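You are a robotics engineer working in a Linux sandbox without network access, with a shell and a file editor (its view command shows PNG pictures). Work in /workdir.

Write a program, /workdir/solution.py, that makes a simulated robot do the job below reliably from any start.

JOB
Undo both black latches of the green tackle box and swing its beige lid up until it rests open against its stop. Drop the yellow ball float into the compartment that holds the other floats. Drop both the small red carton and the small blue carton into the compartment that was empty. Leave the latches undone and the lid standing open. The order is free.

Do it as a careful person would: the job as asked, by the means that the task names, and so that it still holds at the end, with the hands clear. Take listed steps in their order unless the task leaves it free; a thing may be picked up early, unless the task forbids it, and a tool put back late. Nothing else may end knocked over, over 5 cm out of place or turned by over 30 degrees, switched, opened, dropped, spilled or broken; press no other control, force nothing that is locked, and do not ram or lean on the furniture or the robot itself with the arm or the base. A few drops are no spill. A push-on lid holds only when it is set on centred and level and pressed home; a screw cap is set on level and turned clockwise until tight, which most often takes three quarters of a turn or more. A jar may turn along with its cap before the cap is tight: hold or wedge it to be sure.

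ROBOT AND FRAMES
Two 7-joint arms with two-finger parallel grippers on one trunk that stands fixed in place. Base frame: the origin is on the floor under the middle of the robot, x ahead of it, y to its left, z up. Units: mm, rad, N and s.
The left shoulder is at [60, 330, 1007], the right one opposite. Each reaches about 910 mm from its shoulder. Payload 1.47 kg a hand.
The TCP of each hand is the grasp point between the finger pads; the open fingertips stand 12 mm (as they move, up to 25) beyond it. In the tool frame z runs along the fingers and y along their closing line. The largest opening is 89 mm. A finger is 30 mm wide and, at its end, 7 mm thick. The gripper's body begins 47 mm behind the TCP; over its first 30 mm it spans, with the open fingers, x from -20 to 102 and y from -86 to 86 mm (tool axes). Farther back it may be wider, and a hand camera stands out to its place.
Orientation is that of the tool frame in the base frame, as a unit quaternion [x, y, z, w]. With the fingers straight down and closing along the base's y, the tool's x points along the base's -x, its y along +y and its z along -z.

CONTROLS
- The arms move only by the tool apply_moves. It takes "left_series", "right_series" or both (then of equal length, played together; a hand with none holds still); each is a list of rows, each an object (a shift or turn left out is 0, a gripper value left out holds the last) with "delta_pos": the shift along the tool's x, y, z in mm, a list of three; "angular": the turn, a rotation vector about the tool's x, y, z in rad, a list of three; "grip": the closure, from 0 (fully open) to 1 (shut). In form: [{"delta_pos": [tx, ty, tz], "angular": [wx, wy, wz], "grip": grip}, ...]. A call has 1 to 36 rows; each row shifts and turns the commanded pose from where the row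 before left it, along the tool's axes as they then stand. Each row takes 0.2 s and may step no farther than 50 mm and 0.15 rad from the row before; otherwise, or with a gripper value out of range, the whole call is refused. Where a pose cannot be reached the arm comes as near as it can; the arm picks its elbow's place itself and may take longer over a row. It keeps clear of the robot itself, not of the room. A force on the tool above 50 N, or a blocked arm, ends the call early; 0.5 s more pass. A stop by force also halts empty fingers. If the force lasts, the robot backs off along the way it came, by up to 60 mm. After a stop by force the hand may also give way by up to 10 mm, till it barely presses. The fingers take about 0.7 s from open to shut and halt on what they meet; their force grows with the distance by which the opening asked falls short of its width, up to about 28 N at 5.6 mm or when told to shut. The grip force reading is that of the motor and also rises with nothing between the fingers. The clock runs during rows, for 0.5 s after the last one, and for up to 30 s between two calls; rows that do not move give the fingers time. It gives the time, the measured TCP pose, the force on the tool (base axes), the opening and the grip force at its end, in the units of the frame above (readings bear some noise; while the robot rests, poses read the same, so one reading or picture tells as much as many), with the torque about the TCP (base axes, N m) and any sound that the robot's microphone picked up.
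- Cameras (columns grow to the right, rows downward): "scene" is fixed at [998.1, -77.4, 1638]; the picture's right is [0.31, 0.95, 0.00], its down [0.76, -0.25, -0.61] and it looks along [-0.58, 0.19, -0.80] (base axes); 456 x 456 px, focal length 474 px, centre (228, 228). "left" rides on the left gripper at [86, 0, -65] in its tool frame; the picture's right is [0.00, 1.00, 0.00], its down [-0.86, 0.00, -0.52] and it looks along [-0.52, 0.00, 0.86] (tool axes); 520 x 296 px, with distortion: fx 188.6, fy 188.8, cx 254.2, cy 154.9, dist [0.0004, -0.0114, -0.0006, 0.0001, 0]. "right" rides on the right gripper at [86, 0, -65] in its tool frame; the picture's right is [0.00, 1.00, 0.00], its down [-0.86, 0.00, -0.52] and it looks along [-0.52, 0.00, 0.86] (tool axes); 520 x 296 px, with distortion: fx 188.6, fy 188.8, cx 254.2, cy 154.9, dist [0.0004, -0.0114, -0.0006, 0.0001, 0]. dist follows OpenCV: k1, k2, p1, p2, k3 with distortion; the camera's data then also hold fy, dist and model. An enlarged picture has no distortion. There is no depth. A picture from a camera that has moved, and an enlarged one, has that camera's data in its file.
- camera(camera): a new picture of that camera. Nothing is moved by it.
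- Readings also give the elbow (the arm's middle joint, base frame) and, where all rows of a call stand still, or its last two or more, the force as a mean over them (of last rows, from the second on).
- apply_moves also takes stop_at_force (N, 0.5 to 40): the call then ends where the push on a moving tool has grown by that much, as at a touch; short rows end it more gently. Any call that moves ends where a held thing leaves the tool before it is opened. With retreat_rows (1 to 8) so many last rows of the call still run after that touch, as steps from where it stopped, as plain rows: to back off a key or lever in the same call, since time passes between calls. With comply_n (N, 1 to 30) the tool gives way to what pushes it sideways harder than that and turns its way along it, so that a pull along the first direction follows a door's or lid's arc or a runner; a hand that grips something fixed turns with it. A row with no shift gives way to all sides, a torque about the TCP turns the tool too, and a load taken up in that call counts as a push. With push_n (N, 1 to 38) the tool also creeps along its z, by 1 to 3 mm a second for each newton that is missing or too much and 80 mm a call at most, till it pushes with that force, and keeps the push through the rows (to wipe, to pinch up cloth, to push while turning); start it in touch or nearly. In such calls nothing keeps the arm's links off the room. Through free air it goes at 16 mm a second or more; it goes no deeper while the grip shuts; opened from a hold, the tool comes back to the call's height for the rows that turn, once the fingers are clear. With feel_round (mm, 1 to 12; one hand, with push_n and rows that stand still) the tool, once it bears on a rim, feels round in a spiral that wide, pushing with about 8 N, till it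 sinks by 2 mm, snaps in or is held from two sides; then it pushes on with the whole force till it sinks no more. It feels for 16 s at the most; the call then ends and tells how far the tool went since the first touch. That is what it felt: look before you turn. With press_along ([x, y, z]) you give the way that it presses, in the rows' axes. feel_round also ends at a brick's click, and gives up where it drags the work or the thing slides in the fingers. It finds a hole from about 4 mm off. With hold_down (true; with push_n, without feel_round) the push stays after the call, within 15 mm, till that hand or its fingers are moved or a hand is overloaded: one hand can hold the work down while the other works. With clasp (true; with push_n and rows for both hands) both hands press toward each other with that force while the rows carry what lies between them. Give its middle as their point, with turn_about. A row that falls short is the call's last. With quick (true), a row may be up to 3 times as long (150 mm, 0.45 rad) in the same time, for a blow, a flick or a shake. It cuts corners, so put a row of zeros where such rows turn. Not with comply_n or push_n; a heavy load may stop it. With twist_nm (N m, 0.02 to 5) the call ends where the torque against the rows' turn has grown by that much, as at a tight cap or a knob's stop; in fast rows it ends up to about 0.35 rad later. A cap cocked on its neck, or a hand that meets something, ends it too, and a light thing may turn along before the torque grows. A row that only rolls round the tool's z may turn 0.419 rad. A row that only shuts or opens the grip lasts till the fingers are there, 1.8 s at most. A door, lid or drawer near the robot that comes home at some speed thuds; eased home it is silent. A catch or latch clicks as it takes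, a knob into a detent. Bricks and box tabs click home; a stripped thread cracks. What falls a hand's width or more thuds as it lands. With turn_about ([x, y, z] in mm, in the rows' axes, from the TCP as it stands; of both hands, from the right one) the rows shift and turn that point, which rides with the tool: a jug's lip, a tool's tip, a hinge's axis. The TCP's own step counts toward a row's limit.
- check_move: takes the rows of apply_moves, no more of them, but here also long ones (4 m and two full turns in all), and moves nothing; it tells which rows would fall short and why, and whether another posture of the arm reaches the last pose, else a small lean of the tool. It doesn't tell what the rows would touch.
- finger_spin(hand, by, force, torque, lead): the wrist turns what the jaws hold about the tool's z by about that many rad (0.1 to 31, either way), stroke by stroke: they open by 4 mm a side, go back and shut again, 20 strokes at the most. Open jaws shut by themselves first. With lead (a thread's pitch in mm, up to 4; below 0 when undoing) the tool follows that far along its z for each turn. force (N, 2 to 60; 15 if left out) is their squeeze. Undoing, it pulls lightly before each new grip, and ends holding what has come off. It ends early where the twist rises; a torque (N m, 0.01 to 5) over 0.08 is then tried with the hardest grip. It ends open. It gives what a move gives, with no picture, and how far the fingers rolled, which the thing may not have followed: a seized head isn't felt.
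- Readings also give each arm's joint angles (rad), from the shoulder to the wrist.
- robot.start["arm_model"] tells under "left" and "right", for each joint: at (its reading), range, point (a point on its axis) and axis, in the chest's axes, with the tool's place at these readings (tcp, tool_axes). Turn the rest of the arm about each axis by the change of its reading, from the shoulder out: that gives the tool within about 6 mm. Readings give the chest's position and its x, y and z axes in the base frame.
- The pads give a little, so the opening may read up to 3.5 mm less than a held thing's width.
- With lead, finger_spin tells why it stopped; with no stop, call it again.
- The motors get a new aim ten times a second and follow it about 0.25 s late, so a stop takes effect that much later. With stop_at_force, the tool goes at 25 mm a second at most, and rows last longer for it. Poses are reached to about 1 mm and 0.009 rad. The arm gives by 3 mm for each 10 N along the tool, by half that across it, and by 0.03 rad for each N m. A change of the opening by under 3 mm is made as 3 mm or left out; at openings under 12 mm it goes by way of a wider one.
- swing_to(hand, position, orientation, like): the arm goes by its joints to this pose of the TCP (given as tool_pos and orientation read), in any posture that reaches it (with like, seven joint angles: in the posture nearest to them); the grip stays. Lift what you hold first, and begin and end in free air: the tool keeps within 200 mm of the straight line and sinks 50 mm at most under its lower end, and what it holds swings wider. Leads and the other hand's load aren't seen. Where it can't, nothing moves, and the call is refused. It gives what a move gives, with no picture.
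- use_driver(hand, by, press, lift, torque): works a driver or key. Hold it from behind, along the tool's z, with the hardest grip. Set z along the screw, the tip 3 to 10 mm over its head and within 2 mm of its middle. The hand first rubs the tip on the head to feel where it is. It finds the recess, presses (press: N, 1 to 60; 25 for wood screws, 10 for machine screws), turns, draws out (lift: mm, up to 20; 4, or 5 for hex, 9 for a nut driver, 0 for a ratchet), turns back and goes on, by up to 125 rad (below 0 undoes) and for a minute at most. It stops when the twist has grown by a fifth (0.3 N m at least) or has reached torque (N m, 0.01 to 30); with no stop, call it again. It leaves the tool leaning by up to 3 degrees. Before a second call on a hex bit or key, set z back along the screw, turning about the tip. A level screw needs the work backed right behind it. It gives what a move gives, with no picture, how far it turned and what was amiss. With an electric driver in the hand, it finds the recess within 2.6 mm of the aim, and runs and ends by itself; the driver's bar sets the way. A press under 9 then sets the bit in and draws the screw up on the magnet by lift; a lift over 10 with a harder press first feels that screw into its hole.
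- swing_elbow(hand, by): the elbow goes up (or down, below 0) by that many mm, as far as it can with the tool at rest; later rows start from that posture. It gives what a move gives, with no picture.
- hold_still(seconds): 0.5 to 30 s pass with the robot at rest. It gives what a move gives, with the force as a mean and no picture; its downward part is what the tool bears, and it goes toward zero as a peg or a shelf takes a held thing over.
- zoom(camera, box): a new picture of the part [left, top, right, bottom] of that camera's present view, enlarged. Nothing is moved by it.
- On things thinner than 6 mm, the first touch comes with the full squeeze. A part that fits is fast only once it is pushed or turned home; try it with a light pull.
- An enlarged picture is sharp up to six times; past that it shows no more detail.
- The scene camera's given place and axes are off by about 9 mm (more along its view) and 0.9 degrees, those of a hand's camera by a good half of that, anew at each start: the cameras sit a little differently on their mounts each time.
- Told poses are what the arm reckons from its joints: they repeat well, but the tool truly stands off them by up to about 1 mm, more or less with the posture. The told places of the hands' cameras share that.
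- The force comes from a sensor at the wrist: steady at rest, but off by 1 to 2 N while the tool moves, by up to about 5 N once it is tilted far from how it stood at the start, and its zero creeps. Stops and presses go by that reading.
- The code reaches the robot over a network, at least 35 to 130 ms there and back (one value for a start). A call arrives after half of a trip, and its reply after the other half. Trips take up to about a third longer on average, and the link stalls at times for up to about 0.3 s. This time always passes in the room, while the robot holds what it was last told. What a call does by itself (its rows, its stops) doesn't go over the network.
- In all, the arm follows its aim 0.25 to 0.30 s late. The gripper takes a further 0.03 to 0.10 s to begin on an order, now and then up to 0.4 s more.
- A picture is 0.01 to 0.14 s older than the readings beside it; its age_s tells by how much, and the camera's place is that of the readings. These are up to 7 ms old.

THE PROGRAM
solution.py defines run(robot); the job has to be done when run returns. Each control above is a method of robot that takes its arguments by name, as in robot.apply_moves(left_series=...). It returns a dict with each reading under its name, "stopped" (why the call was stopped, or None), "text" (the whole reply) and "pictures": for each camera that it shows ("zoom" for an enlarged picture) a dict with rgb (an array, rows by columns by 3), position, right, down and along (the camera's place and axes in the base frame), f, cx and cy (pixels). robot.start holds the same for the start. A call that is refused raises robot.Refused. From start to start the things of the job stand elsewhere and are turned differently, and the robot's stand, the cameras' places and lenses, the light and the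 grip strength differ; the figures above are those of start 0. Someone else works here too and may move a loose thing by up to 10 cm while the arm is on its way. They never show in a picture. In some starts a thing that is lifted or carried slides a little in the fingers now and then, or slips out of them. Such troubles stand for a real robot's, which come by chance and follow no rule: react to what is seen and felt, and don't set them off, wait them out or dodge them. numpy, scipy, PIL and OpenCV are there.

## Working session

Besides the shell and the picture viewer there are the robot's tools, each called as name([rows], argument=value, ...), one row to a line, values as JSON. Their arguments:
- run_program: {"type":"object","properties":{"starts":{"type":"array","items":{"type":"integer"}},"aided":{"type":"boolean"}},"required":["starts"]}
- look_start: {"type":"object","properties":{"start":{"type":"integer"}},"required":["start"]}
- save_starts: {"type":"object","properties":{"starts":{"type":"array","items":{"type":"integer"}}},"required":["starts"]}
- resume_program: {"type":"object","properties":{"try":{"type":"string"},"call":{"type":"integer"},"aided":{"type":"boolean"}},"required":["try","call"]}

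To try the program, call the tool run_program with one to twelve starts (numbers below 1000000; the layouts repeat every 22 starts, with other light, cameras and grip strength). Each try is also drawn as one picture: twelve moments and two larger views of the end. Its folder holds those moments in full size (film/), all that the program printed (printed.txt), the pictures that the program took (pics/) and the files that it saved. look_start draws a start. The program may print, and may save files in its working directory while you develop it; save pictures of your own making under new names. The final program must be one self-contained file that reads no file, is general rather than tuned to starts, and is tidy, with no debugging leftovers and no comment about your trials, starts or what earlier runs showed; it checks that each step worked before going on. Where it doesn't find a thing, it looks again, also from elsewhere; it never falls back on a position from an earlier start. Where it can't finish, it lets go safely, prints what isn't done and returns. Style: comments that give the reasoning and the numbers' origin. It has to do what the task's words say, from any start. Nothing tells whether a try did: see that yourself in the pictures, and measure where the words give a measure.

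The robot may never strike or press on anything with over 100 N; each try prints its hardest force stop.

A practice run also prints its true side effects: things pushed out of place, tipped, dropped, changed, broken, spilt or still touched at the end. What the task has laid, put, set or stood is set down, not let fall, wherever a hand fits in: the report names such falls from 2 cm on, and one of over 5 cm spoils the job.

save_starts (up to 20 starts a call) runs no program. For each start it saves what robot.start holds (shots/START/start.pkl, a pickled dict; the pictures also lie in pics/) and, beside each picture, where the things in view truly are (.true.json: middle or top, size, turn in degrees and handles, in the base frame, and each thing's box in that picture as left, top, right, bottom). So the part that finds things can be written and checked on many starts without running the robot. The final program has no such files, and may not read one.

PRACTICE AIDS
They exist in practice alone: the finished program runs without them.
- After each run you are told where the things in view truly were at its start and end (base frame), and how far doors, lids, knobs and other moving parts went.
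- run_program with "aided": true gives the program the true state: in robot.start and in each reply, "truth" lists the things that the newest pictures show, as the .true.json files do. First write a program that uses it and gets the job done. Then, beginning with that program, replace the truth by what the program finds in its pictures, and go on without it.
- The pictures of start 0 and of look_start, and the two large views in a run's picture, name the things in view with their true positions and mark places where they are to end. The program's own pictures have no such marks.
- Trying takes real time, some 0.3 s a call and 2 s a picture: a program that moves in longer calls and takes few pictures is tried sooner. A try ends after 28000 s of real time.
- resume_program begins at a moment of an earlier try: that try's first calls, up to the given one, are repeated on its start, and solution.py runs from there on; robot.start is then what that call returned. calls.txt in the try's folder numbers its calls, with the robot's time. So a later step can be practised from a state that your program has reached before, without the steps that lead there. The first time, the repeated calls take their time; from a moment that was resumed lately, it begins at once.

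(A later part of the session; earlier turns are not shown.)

View /workdir/m.png

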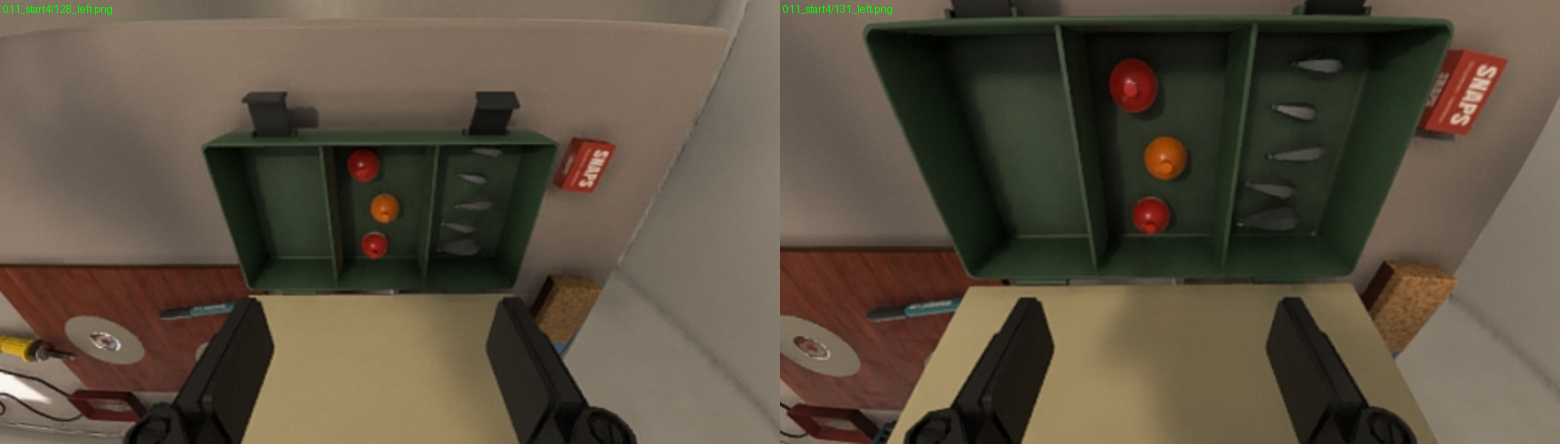

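```bash
mkdir -p /workdir/src && cd /workdir
cat > dev/t_lid0.py <<'E'
# find the lid's true outline with free dimensions
import pickle,glob,sys,numpy as np,cv2
from scipy.spatial.transform import Rotation as Rot
from scipy.optimize import least_squares
from scipy.ndimage import map_coordinates, gaussian_filter1d
def rz(a): return Rot.from_rotvec([0,0,np.radians(a)]).as_matrix()
def white(pic):
    a=pic['rgb'].reshape(-1,3).astype(float); a=a[(a.min(1)>40)&(a.max(1)<240)]
    return np.median(a/a[:,1:2],0)
def project(pic,m,P):
    A=np.column_stack([pic['right'],pic['down'],pic['along']])
    q=(P-pic['position']-A@m[:3])@(A@Rot.from_rotvec(np.radians(m[3:])).as_matrix())
    x,y=q[...,0]/q[...,2],q[...,1]/q[...,2]; r=x*x+y*y
    k1,k2,p1,p2,k3=pic.get('dist',np.zeros(5)); g=1+r*(k1+r*(k2+r*k3))
    return np.stack([pic['f']*(x*g+2*p1*x*y+p2*(r+2*x*x))+pic['cx']-.5,pic.get('fy',pic['f'])*(y*g+p1*(r+2*y*y)+2*p2*x*y)+pic['cy']-.5],-1)
def pieces(d,cam):
    fr,bk,hw,zb,tab,tw=d; out=[]
    for y in np.arange(-135,136,15.):
        out.append((bk,y,1,0,0))
        if abs(y)<20: out.append((tab,y,-1,0,3))
        elif 40<abs(y)<65 or abs(y)>125: out.append((fr,y,-1,0,1))
    for x in np.arange(-67.5,68,15):
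        out+= [(x,hw,0,1,2),(x,-hw,0,-1,2)]
    o=np.array(out); P=np.c_[o[:,:2],np.full(len(o),70.)]; N=np.c_[o[:,2:4],np.zeros(len(o))]
    vis=((cam-P)*N).sum(1)>0
    P[vis,2]=zb
    return P,N,o[:,4]*2+vis
res=[]
for f in sorted(glob.glob('runs/013_*/data.pkl')):
    D=pickle.load(open(f,'rb')); X,Y,_=D['truth']['tackle box lid']['centre']; X+=1
    V=[v for v in D['views'] if v['tag'] in sys.argv[1]]
    W={h:white(D['start']['pictures'][h]) for h in('left','right')}
    x=np.r_[X,Y,760,0,np.zeros(12)]; d=[-85,85,155,62,-103,30]
    for reach in (8,3,2):
        obs=[]
        for v in V:
            k=4 if v['hand']=='left' else 10
            rgb=v['pic']['rgb']/W[v['hand']]; im=rgb[...,1]-rgb[...,2]
            P,N,kind=pieces(d,(v['pic']['position']-x[:3])@rz(x[3])); T=np.cross(N,[0,0,1])
            w=lambda P,x=x:P@rz(x[3]).T+x[:3]
            U=project(v['pic'],x[k:k+6],w(P[:,None]+T[:,None]*np.linspace(-7,7,9)[:,None]))
            t=U[:,-1]-U[:,0]; n=np.c_[t[:,1],-t[:,0]]/np.linalg.norm(t,axis=1)[:,None]
            n*=np.sign(((U[:,4]-U[:,4].mean(0))*n).sum(1))[:,None]
            s=np.arange(-reach-3,reach+3.01,.25)
            Q=U[:,:,None]+n[:,None,None]*s[:,None]
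            pr=map_coordinates(im,[Q[...,1],Q[...,0]],order=1,mode='nearest').mean(1)
            g=-gaussian_filter1d(pr,3,axis=1,order=1)[:,12:-12]*4; s=s[12:-12]
            i=g.argmax(1); st=g.max(1); ii=np.clip(i,1,len(s)-2); a=np.arange(len(i))
            off=s[ii]+.25*.5*(g[a,ii-1]-g[a,ii+1])/np.minimum(g[a,ii-1]-2*g[a,ii]+g[a,ii+1],-1e-6)
            ok=(i==ii)&(st>1.5)&(U[:,4,1]<185)&(U[:,4,1]>4)
            obs.append((v,k,P[ok],U[ok,4]+n[ok]*off[ok,None],n[ok],kind[ok],st[ok]))
        def r(x):
            return np.concatenate([((project(v['pic'],x[k:k+6],P@rz(x[3]).T+x[:3])-u)*n).sum(1)/.4 for v,k,P,u,n,_,_ in obs]+[x[4:]/np.tile([5,5,5,.5,.5,.5],2)/2])
        x=least_squares(r,x,loss='soft_l1').x
    e=r(x)[:-12]*.4; kind=np.concatenate([o[5] for o in obs])
    print(f[9:16],np.round(x[:4]-[X,Y,760,0],2),np.round(x[4:],1),len(e),round(np.median(abs(e)),2),'st',np.median(np.concatenate([o[6] for o in obs])).round(1))
    res.append((e,kind))
e=np.concatenate([r[0] for r in res]);kind=np.concatenate([r[1] for r in res])
for k in np.unique(kind): print(k,(kind==k).sum(),np.median(e[kind==k]).round(2))
E
time python3 dev/t_lid0.py ABCD
```

```text
start24 [ 1.49  0.76 -1.95  0.03] [ 6.3 -9.4 -4.9 -2.   0.4 -0.3 -3.3 -2.1  1.7 -0.5  0.  -0.1] 316 0.55 st 4.2
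start25 [ 1.05 -0.2  -0.75 -0.17] [ 2.6  2.7 11.3 -0.5  0.4  0.3 -8.5 -4.6 -0.7 -0.6  1.1  0.1] 330 0.4 st 5.2
start31 [ 0.02 -0.83 -0.34 -0.03] [ -5.1 -14.1   1.1  -0.9   0.3   0.2  -2.9  -2.5  -9.   -0.2   0.2   0.1] 348 0.24 st 5.1
start32 [ 1.28  0.15 -2.19  0.49] [ 4.2 -8.1 -7.2 -0.3 -0.2 -0.4  1.6 -1.4 11.7 -0.3  0.2 -0.4] 330 0.38 st 5.4
start33 [ 0.25 -0.72 -1.7  -0.48] [-2.2 -5.1 -0.6 -0.8  0.5  0.6 -1.1 -2.   0.7 -0.3  0.7  1.1] 327 0.43 st 4.8
start35 [ 0.33  0.25 -1.84  0.39] [ -2.7  -4.7  -0.   -0.7   0.4   0.    1.4  -4.6 -12.8  -0.7  -0.3   0.2] 331 0.36 st 5.0
start38 [ 0.17 -0.08 -2.31  0.07] [ -4.7  -7.3 -10.1  -1.4   0.9   0.2  -4.1  -8.1  -0.4  -0.5   0.4  -0.4] 349 0.34 st 4.6
start43 [ 1.16 -0.8  -1.58  0.11] [-1.3 -5.9 -8.6 -1.2 -0.3 -0.   9.  -7.8 -6.6 -1.1 -0.2 -0.4] 336 0.35 st 4.8
start44 [ 1.86 -0.05 -1.07 -0.63] [-6.5 -6.6  7.2 -0.6 -0.4  0.6 -0.6 -8.  -4.6 -0.9  0.2  0.6] 320 0.44 st 4.7
0.0 1263 0.02
2.0 89 -0.81
3.0 249 -0.16
4.0 1206 -0.02
6.0 54 0.08
7.0 126 0.66
real	0m3.331s
user	0m3.221s
sys	0m0.151s
```

```bash
cd /workdir && python3 - <<'E'
s=open('dev/t_lid0.py').read()
s=s.replace("    res.append((e,kind))","""    res.append((e,kind))
    if f[14:16] in ('24','44'):
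        ims=[];j=0
        for v,k,P,u,n,kd,st in obs:
            im=cv2.resize(v['pic']['rgb'][:200,80:440,::-1],None,fx=2,fy=2,interpolation=cv2.INTER_CUBIC)
            q=project(v['pic'],x[k:k+6],P@rz(x[3]).T+x[:3])
            for a,b,c in zip(q,u,n):
                ee=((b-a)*c).sum(); A=((a-[80,0])*2+.5); B=A+c*ee*20
                cv2.line(im,tuple(A.astype(int)),tuple(B.astype(int)),(0,0,255),1); cv2.circle(im,tuple(A.astype(int)),1,(0,255,0),-1)
            ims.append(im)
        cv2.imwrite('m%s.png'%f[14],np.vstack([np.hstack(ims[i:i+2]) for i in range(0,8,2)]))
""")
open('dev/t_lid1.py','w').write(s)
E
python3 dev/t_lid1.py ABCD >/dev/null
```

```text
(no output)
```

View /workdir/m2.png

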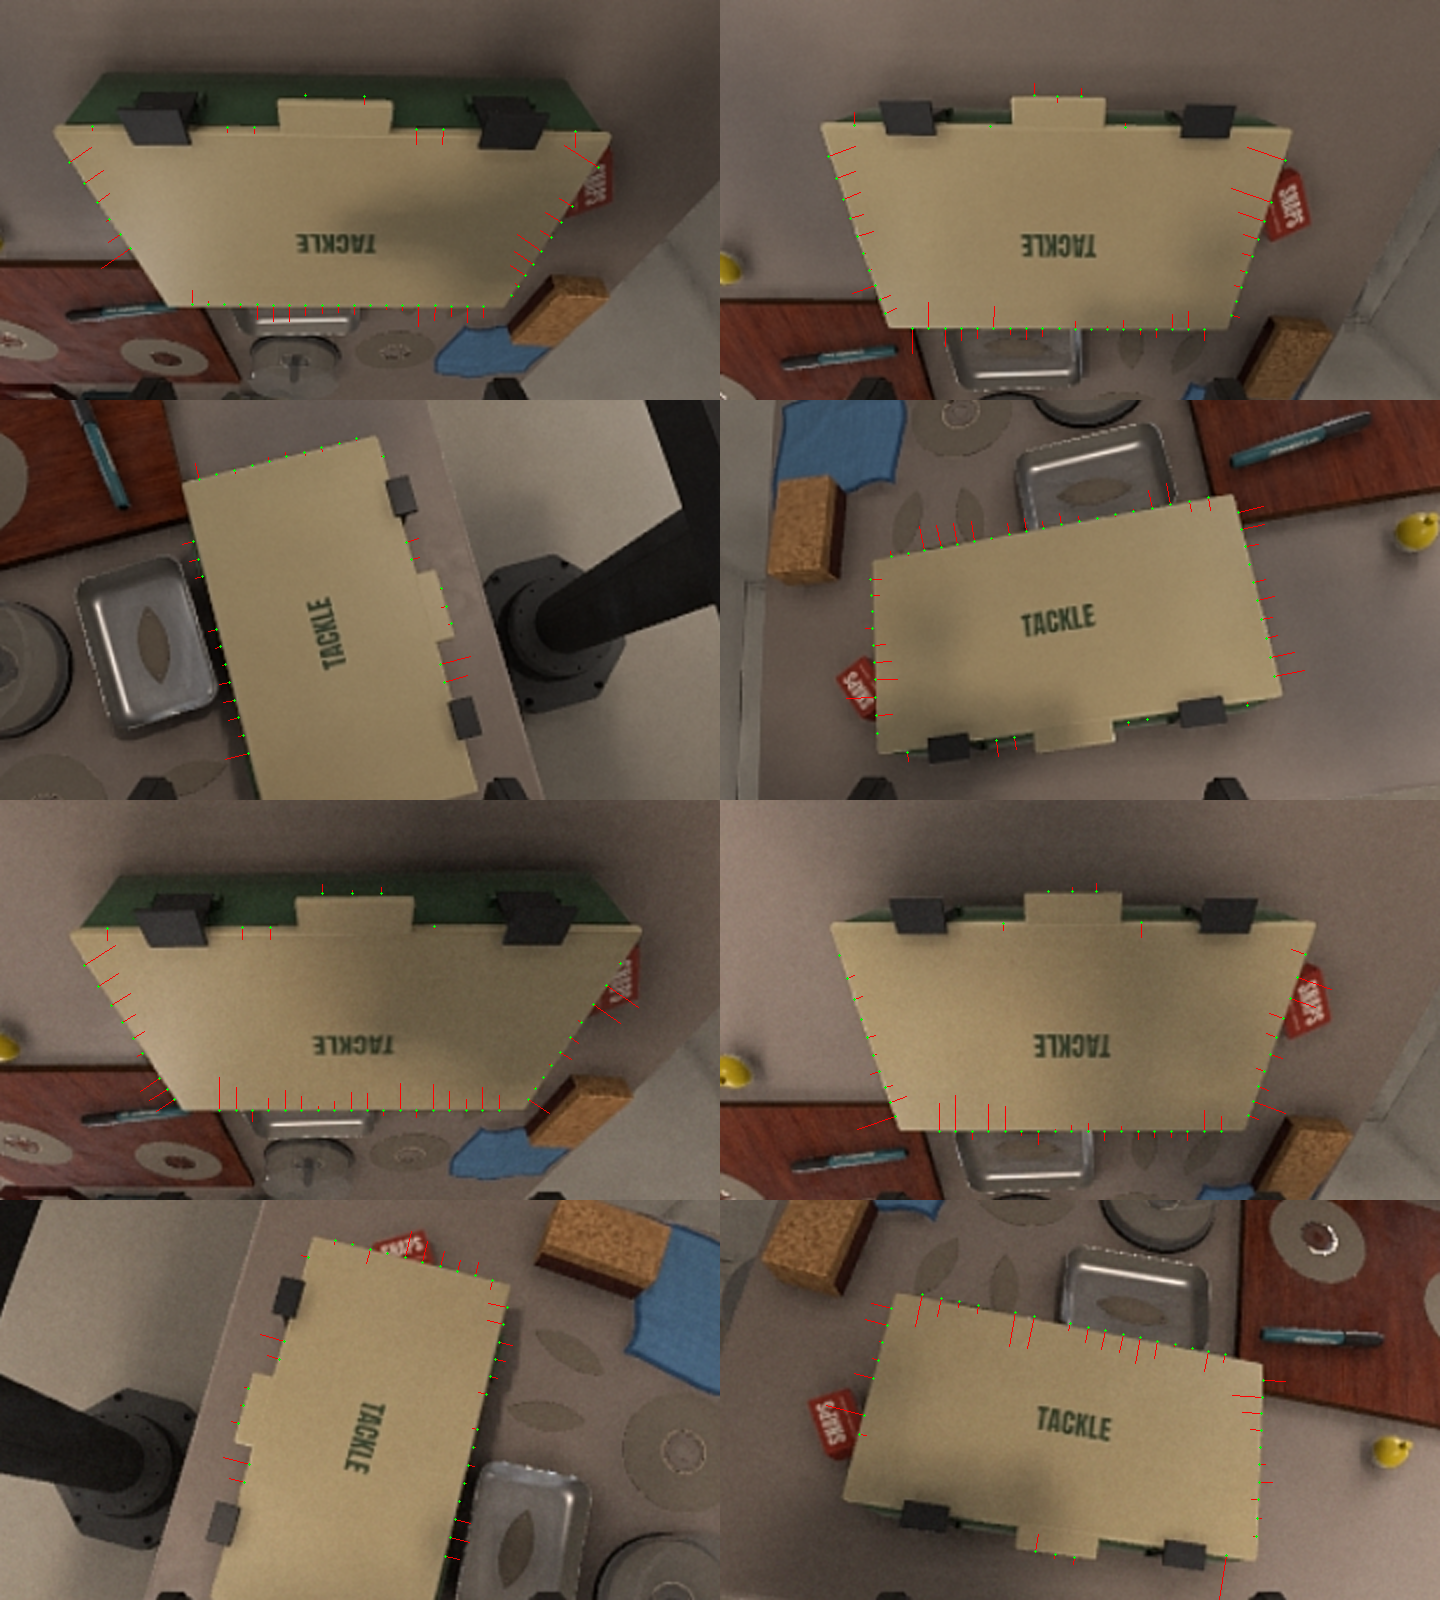

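```bash
cd /workdir && python3 - <<'E'
s=open('dev/t_lid0.py').read()
s=s.replace("""            i=g.argmax(1)""","""            if reach<3:
                pr=np.stack([map_coordinates(rgb[...,c],[Q[...,1],Q[...,0]],order=3,mode='nearest').mean(1) for c in range(3)],-1)
                g=np.linalg.norm(gaussian_filter1d(pr,2,axis=1,order=1)[:,12:-12]*4,axis=2)
            i=g.argmax(1)""").replace("(8,3,2)","(10,4,2,1.5)")
s=s.replace("x=np.r_[X,Y,760,0,np.zeros(12)]","x=np.r_[X,Y,760,0,np.zeros(14)]").replace("k=4 if v['hand']=='left' else 10","k=4 if v['hand']=='left' else 11").replace("k:k+6","k:k+7")
s=s.replace("m[3:]","m[3:6]").replace("g=1+r*(k1+r*(k2+r*k3))","g=(1+r*(k1+r*(k2+r*k3)))*(1+m[6]/100)").replace("[5,5,5,.5,.5,.5]","[5,5,5,.6,.6,.6,float(sys.argv[2])]").replace("[:-12]","[:-14]")
s=s.replace("d=[-85,85,155,62,-103,30]","d=eval(sys.argv[3])")
open('dev/t_lid0.py','w').write(s)
E
python3 dev/t_lid0.py ABCD 0.001 "[-85,85,155,62,-103,30]"; python3 dev/t_lid0.py ABCD 2 "[-85,85,155,62,-103,30]"
```

```text
start24 [ 0.06  0.57 -0.11  0.38] [ 7.1 -4.5 -6.4 -1.3  0.4 -0.6  0.  -5.5  1.2  0.4 -0.1  0.5 -0.4 -0. ] 332 0.33 st 49.4
start25 [-0.2  -0.67  0.05  0.04] [ 2.7  3.9 10.  -0.3  0.4 -0.  -0.  -5.9 -2.3 -2.  -0.3  0.7 -0.1  0. ] 344 0.17 st 42.6
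start31 [-0.11 -0.96 -0.06 -0.07] [ -4.7 -12.7   0.9  -0.7   0.2   0.2   0.   -3.2  -1.2  -9.1  -0.    0.2
   0.2   0. ] 342 0.2 st 38.9
start32 [ 0.83  0.2  -1.19  0.65] [  4.2 -10.8 -10.   -0.8  -0.2  -0.5   0.    1.    2.1  11.1   0.2   0.4
  -0.5  -0. ] 342 0.27 st 40.1
start33 [ 0.51 -1.13 -2.05  0.03] [-2.7 -2.2 -0.6 -0.3  0.6  0.1 -0.   1.7  0.2  0.5 -0.   0.3  0.6  0. ] 338 0.33 st 39.4
start35 [-0.63  0.07 -0.82  0.34] [ -4.1  -1.   -0.7  -0.2   0.6   0.1   0.    1.2  -2.  -13.6  -0.3  -0.3
   0.2  -0. ] 343 0.22 st 46.3
start38 [-0.13 -0.3  -1.95 -0.02] [ -5.   -4.3 -10.1  -0.9   0.9   0.2   0.   -3.6  -5.1  -0.1  -0.    0.3
  -0.3   0. ] 342 0.25 st 35.5
start43 [-0.07 -1.04  0.23 -0.11] [-2.8 -0.5 -9.9 -0.4 -0.1  0.2  0.   0.9 -2.5 -7.6 -0.3  0.9  0.3  0. ] 342 0.17 st 51.1
start44 [ 0.86 -0.35  0.16  0.05] [-5.  -1.6  6.4  0.1 -0.5 -0.1  0.   1.3 -3.6 -7.  -0.4 -0.  -0.1 -0. ] 340 0.2 st 40.9
0.0 1294 0.08
2.0 93 -0.1
3.0 314 0.12
4.0 1253 -0.08
6.0 53 1.02
7.0 58 0.96
start24 [-0.    0.63 -0.35  0.05] [  7.7  -3.3 -14.5  -1.1   0.2  -0.4   3.   -4.   -0.3   5.5  -0.3   0.1
  -0.1  -1.9] 336 0.3 st 49.8
start25 [-0.25 -0.68 -0.1   0.09] [ 2.9  3.6 10.1 -0.4  0.4 -0.1 -0.  -6.2 -2.1 -7.8 -0.2  0.7 -0.2  2.1] 345 0.14 st 42.8
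start31 [-0.14 -0.98 -0.23 -0.04] [ -4.6 -12.8   0.   -0.7   0.2   0.2   0.4  -3.4  -1.1 -12.4  -0.    0.3
   0.1   1.2] 342 0.19 st 39.1
start32 [ 0.79  0.19 -1.48  0.61] [  4.   -9.8 -18.7  -0.5  -0.2  -0.4   3.2   0.9   1.3  12.1   0.1   0.3
  -0.4  -0.3] 343 0.22 st 40.4
start33 [ 0.3  -1.19 -2.15  0.06] [ -1.9  -2.4  -1.4  -0.4   0.5   0.1   0.3  -2.   -0.2 -13.1  -0.    0.9
   0.5   4.8] 337 0.33 st 39.6
start35 [-0.66  0.08 -1.1   0.32] [ -4.3   0.5  -7.3   0.1   0.6   0.1   2.5   1.1  -2.6 -13.3  -0.4  -0.3
   0.3  -0. ] 340 0.2 st 46.5
start38 [-0.27 -0.32 -2.14  0.05] [ -4.5  -4.1 -13.9  -0.8   0.8   0.1   1.4  -3.6  -4.7  -5.6   0.1   0.3
  -0.3   2.1] 340 0.23 st 35.7
start43 [-0.08 -1.04  0.16 -0.1 ] [ -2.7  -0.5 -10.4  -0.4  -0.2   0.2   0.2   0.8  -2.4  -8.9  -0.3   0.9
   0.3   0.5] 342 0.16 st 51.4
start44 [ 0.82 -0.35  0.16  0.01] [-5.1 -1.4  4.7  0.1 -0.5 -0.   0.6  1.2 -3.9 -6.  -0.4 -0.  -0.1 -0.4] 337 0.19 st 41.3
0.0 1298 0.07
2.0 93 -0.05
3.0 312 0.09
4.0 1253 -0.07
6.0 43 0.94
7.0 63 1.05
```

```bash
cd /workdir && cat > src/a_geometry.py <<'E'
"""Open the tackle box and put the yellow float and the two cartons into it.

The hand cameras find the box, and their mounts are calibrated on its lid. One hand pins the
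light box down while the other pulls a latch off. The lid is swung up by its tab. Each loose
thing is then looked at closely, gripped lightly and set down on the floor of its compartment.
Every step is checked in a new picture and repeated if it did not work.

Lengths are in mm, angles in degrees, forces in N.
"""
from functools import lru_cache
from itertools import product

import cv2
import numpy as np
from scipy.ndimage import gaussian_filter1d, map_coordinates
from scipy.optimize import least_squares, minimize
from scipy.spatial.transform import Rotation


class Trouble(Exception):
    """A step did not work; the text tells why."""


# ------------------------------------------------------------------------------------ geometry

UP = np.array([0.0, 0.0, 1.0])
DOWN = np.diag([-1.0, 1.0, -1.0])  # tool axes with the fingers down, closing along y


def turn(x=0.0, y=0.0, z=0.0):
    """The matrix of a rotation vector."""
    return cv2.Rodrigues(np.radians([x, y, z], dtype=float))[0]


def angle_between(axes, other):
    return np.degrees(Rotation.from_matrix(axes.T @ other).magnitude())


class Frame:
    """A place with axes; a @ b is the frame that stands at b within a."""

    def __init__(self, place=(0, 0, 0), axes=np.eye(3)):
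        self.place = np.array(place, float)
        self.axes = axes

    def __matmul__(self, other):
        return Frame(self.out(other.place), self.axes @ other.axes)

    def out(self, points):
        return np.asarray(points) @ self.axes.T + self.place

    def into(self, points):
        return (np.asarray(points) - self.place) @ self.axes

    def inverse(self):
        return Frame(self.into([0, 0, 0]), self.axes.T)

    def shifted(self, by):
        return Frame(self.place + by, self.axes)

    def backed(self, by):
        """A tool pose drawn back along its fingers."""
        return self.shifted(-by * self.axes[:, 2])

    def heading(self):
        return np.degrees(np.arctan2(self.axes[1, 0], self.axes[0, 0]))


def level(x, y, z, heading):
    return Frame((x, y, z), turn(z=heading))


class Solid:
    """A cuboid of the given half sizes, grown by a radius (a ball if the sizes are nil)."""

    def __init__(self, frame, half, radius=0.0):
        self.frame, self.half, self.radius = frame, np.array(half, float), radius

    def within(self, frame):
        return Solid(frame @ self.frame, self.half, self.radius)

    def corners(self):
        return self.frame.out(np.array(list(product((-1, 1), repeat=3))) * (self.half + self.radius))

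    def distance(self, points):
        beyond = np.abs(self.frame.into(points)) - self.half
        return np.linalg.norm(np.maximum(beyond, 0), axis=-1) - self.radius

    def surface(self, spacing):
        """Points that cover the surface."""
        size = self.half + self.radius
        steps = [np.linspace(-1, 1, int(np.ceil(2 * s / spacing)) + 1) for s in size]
        cube = np.stack(np.meshgrid(*steps), -1).reshape(-1, 3)
        shell = cube[np.abs(cube).max(1) == 1]
        round_part = self.radius * shell / np.linalg.norm(shell, axis=1, keepdims=True)
        return self.frame.out(shell * self.half + round_part)

    def hides(self, eye, points, margin):
        """Which sight lines from the eye to the points pass through it (the slab test)."""
        start = self.frame.into(eye)
        way = self.frame.into(points) - start + 1e-9
        size = self.half + self.radius + margin
        one, other = (-size - start) / way, (size - start) / way
        enter, leave = np.minimum(one, other).max(-1), np.maximum(one, other).min(-1)
        return (enter < leave) & (enter < 1) & (enter > 0)


def block(x, y, z):
    """The solid that fills these three ranges."""
    ranges = np.array([x, y, z], float)
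    return Solid(Frame(ranges.mean(1)), np.ptp(ranges, axis=1) / 2)


class Space:
    """Distances to a set of solids, kept in a grid so that many poses can be tried quickly."""

    CELL = 2.0
    FAR = 14.0  # more room than this is of no further use

    def __init__(self, frame, solids):
        self.frame = frame
        solids = [solid.within(frame.inverse()) for solid in solids]
        corners = np.concatenate([solid.corners() for solid in solids])
        self.low = corners.min(0) - self.FAR - self.CELL
        self.grid = np.full(self.cells(corners.max(0) + self.FAR) + 2, self.FAR, np.float32)
        for solid in solids:
            first = self.cells(solid.corners().min(0) - self.FAR)
            last = self.cells(solid.corners().max(0) + self.FAR)
            part = tuple(slice(a, b + 1) for a, b in zip(first, last))
            points = np.moveaxis(np.mgrid[part], 0, -1) * self.CELL + self.low
            self.grid[part] = np.minimum(self.grid[part], solid.distance(points))

    def cells(self, points):
        return np.rint((points - self.low) / self.CELL).astype(np.int32)

    def gap(self, points):
        """The least distance to any solid for each cloud in points (..., n, 3)."""
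        cells = np.moveaxis(self.cells(self.frame.into(points)), -1, 0)
        return self.grid.take(np.ravel_multi_index(cells, self.grid.shape, mode="clip")).min(-1)


# ------------------------------------------------------------------------------- the gripper

FULL_OPENING = 88.7  # the reading of the open gripper
CAMERA_PLACE = np.array([86.0, 0.0, -65.0])  # in the tool frame, from the robot's data sheet


def tip_length(opening):
    """How far the fingertips stand beyond the TCP: they swing on 55 mm links, from 12 to 25."""
    return np.sqrt(55.0 ** 2 - (opening / 2 - 9.0) ** 2) - 30.0


def finger_solids(opening):
    """Pads, their backing and the outer links of both fingers, as measured on the gripper."""
    face, tip = opening / 2, tip_length(opening)
    openings = (0, 44, 62, FULL_OPENING)
    knuckle = np.array([0, np.interp(opening, openings, (51, 70, 76, 85)),
                        np.interp(opening, openings, (-36, -48, -54, -67))])
    finger = [block((-15, 15), (face, face + 7), (tip - 39, tip)),
              block((-9, 9), (face, face + 13), (tip - 45, tip - 8)),
              block((-13, 13), (face + 4, face + 16), (tip - 51, tip - 39))]
    for start, end in (([0, face + 14, tip - 41], knuckle), (knuckle, [0, 50, -85])):
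        way = np.subtract(end, start)
        link = block((-9, 9), (0, np.linalg.norm(way)), (-10, 0))
        finger.append(link.within(Frame(start, turn(x=np.degrees(np.arctan2(way[2], way[1]))))))
    return finger + [solid.within(Frame(axes=turn(z=180))) for solid in finger]


HAND_BODY = [block((-28, 28), (-50, 50), (-80, -46)),  # palm
             block((-37, 37), (-50, 50), (-150, -80)),  # motor housing
             block((-57, -30), (-16, 16), (-116, -79)),  # connector box
             block((72, 106), (-15, 15), (-97, -65)),  # camera
             block((33, 72), (-15, 15), (-125, -90)),  # its strut
             block((-45, 45), (-45, 45), (-260, -150))]  # wrist


@lru_cache(maxsize=None)
def hand_points(opening):
    """The hand's surface; the fingers densely enough that no wall passes between the points."""
    return np.concatenate([solid.surface(7) for solid in finger_solids(opening)]
                          + [solid.surface(18) for solid in HAND_BODY])


# ------------------------------------------------------------------------------------ the box
# Sizes as measured on the box. Its frame lies on the table under its middle; x runs from the
# latches to the hinge.

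HALF_DEPTH, HALF_WIDTH, RIM, FLOOR, WALL = 85.0, 155.0, 62.0, 4.0, 4.0
LID_TOP = 70.0
HINGE = (87.0, 0.0, RIM)
LID_STOP = 104.0  # the angle at which the lid rests against its stop
TAB_REACH, TAB_WIDTH = 181.0, 60.0  # from the hinge to the middle of the lid's tab; its width
LATCH_PIVOT_X, LATCH_Y, LATCH_PIVOT_Z = -89.0, 95.0, 43.0
LATCH_STOP = 80.0  # the angle of a latch that is folded right out
BAYS = (-102.0, 0.0, 102.0)  # y of the three compartments' middles
BAY_HALF = np.array([81.0, 49.0])


class Box:
    def __init__(self, frame):
        self.frame = frame
        self.lid = 0.0
        self.latches = {1: 0.0, -1: 0.0}  # by side: 1 is the left one

    def hinge(self, angle):
        return self.frame @ Frame(HINGE, turn(y=angle))

    def lid_solids(self, angle):
        plate = block((-172, -2), (-HALF_WIDTH, HALF_WIDTH), (0, LID_TOP - RIM))
        tab = block((-189, -172), (-TAB_WIDTH / 2, TAB_WIDTH / 2), (2, LID_TOP - RIM))
        return [solid.within(self.hinge(angle)) for solid in (plate, tab)]

    def latch_solids(self, side, angle):
        """A latch is a T: an upright plate, and a cap that reaches over the lid."""
        pivot = self.frame @ Frame((LATCH_PIVOT_X, side * LATCH_Y, LATCH_PIVOT_Z), turn(y=-angle))
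        plate, cap = block((-2, 2), (-17, 17), (-3, 32)), block((-11, 11), (-17, 17), (28, 32))
        return [solid.within(pivot) for solid in (plate, cap)]

    def wall_solids(self):
        depth, width, height = (-HALF_DEPTH, HALF_DEPTH), (-HALF_WIDTH, HALF_WIDTH), (0, RIM)
        walls = [block((x, x + WALL), width, height) for x in (-HALF_DEPTH, BAY_HALF[0])]
        walls += [block(depth, (y, y + WALL), height)
                  for y in (-HALF_WIDTH, *(bay + BAY_HALF[1] for bay in BAYS))]
        walls += [block((-93, -HALF_DEPTH), (y - 24, y + 24), (37, 49))  # the latches' bearings
                  for y in (-LATCH_Y, LATCH_Y)]
        return [solid.within(self.frame) for solid in walls]

    def solids(self):
        solids = self.wall_solids() + self.lid_solids(self.lid)
        for side, angle in self.latches.items():
            solids += self.latch_solids(side, angle)
        return solids

    def bay_at(self, point):
        """The compartment that lies under a point, or None."""
        x, y, _ = self.frame.into(point)
        if abs(x) > HALF_DEPTH or abs(y) > HALF_WIDTH:
            return None
        return min(BAYS, key=lambda bay: abs(bay - y))

    def ground_at(self, point):
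        """The height of the table, or of the box's floor, under a point."""
        return self.frame.place[2] + (0.0 if self.bay_at(point) is None else FLOOR)


E
cat > dev/t_col.py <<'E'
import pickle,glob,sys,numpy as np,cv2
# chroma pictures: a=log(R/G), b=log(B/G), white-balanced on the start picture's median
def white(pic):
    a=pic['rgb'].reshape(-1,3).astype(float); a=a[(a.min(1)>40)&(a.max(1)<240)]
    return np.median(a/a[:,1:2],0)
for f in sorted(glob.glob('runs/013_*/data.pkl')):
    D=pickle.load(open(f,'rb'))
    W={h:white(D['start']['pictures'][h]) for h in('left','right')}
    out=[]
    for v in D['views']:
        if not v['tag'].endswith('zoom'): continue
        rgb=cv2.GaussianBlur((v['pic']['rgb']/W[v['hand']]).astype(np.float32),(0,0),1)+3
        a=np.log(rgb[...,0]/rgb[...,1]); b=np.log(rgb[...,2]/rgb[...,1])
        m={'fish':b<-.45,'swiv':(a<-.12)&(b>.06),'snap':a>.2}[v['tag'][:4] if v['tag'][0]=='f' else v['tag'][10:14]]
        n,l,st,c=cv2.connectedComponentsWithStats(m.astype(np.uint8))
        k=1+np.argmin(np.linalg.norm(c[1:]-[260,148],axis=1)+1e3*(st[1:,4]<2000)); m=cv2.erode((l==k).astype(np.uint8),np.ones((5,5)))>0
        q=lambda z:np.percentile(z[m],[5,50,95]).round(2).tolist()
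        print(f[14:16],v['tag'][-11:-5],v['pic']['rgb'].shape[:2],'a',q(a),'b',q(b),'bg',np.median(a).round(2),np.median(b).round(2),int(np.median(rgb[...,1])))
E
python3 dev/t_col.py | sort -k2,2 -s
```

```text
24  float (295, 520) a [0.06, 0.08, 0.11] b [-2.06, -1.64, -1.05] bg 0.03 0.01 116
25  float (295, 520) a [0.06, 0.07, 0.09] b [-3.24, -1.86, -1.09] bg 0.03 -0.0 135
31  float (295, 520) a [0.07, 0.09, 0.1] b [-1.72, -1.35, -0.99] bg 0.02 0.02 97
32  float (295, 520) a [0.06, 0.09, 0.1] b [-1.73, -1.43, -0.97] bg 0.02 0.02 111
33  float (295, 520) a [0.05, 0.08, 0.11] b [-2.28, -1.84, -1.05] bg 0.02 0.03 111
35  float (295, 520) a [0.06, 0.07, 0.09] b [-2.39, -1.71, -1.1] bg 0.02 0.01 119
38  float (295, 520) a [0.07, 0.1, 0.11] b [-1.78, -1.41, -1.01] bg 0.02 0.02 97
43  float (295, 520) a [0.07, 0.08, 0.1] b [-2.25, -1.8, -1.14] bg 0.03 0.01 108
44  float (295, 520) a [0.06, 0.08, 0.11] b [-2.84, -1.77, -1.05] bg 0.03 -0.01 98
24  snaps (295, 520) a [0.4, 0.84, 0.96] b [-0.17, -0.13, -0.04] bg 0.06 -0.02 88
25  snaps (295, 520) a [0.59, 0.93, 1.14] b [-0.37, -0.17, -0.06] bg 0.04 0.0 115
31  snaps (295, 520) a [0.38, 0.91, 0.97] b [-0.18, -0.13, -0.03] bg 0.05 -0.01 75
32  snaps (295, 520) a [0.5, 0.87, 0.92] b [-0.15, -0.11, -0.05] bg 0.06 -0.02 99
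33  snaps (295, 520) a [0.53, 1.0, 1.14] b [-0.34, -0.17, -0.07] bg 0.06 -0.03 94
35  snaps (295, 520) a [0.38, 0.92, 0.98] b [-0.2, -0.16, -0.03] bg 0.04 0.0 90
38  snaps (295, 520) a [0.34, 0.86, 0.94] b [-0.18, -0.12, -0.02] bg 0.04 -0.0 75
43  snaps (295, 520) a [0.43, 1.01, 1.08] b [-0.27, -0.19, -0.05] bg 0.05 -0.02 90
44  snaps (295, 520) a [0.58, 0.91, 0.98] b [-0.22, -0.16, -0.05] bg 0.04 -0.0 98
24 wivels (295, 520) a [-1.02, -0.72, -0.38] b [0.35, 0.53, 0.57] bg 0.01 0.03 118
25 wivels (295, 520) a [-0.88, -0.74, -0.32] b [0.3, 0.51, 0.54] bg 0.03 0.01 125
31 wivels (295, 520) a [-0.65, -0.58, -0.28] b [0.28, 0.47, 0.49] bg 0.02 0.02 75
32 wivels (295, 520) a [-1.69, -0.58, -0.2] b [0.26, 0.47, 0.59] bg 0.02 0.02 87
33 wivels (295, 520) a [-1.15, -0.84, -0.21] b [0.27, 0.56, 0.62] bg 0.01 0.03 99
35 wivels (295, 520) a [-0.77, -0.66, -0.25] b [0.27, 0.51, 0.53] bg 0.02 0.02 126
38 wivels (295, 520) a [-0.78, -0.67, -0.3] b [0.3, 0.5, 0.53] bg 0.02 0.03 98
43 wivels (295, 520) a [-0.92, -0.73, -0.36] b [0.34, 0.51, 0.54] bg 0.03 0.02 108
44 wivels (295, 520) a [-0.78, -0.67, -0.25] b [0.27, 0.49, 0.52] bg 0.03 0.01 98
```

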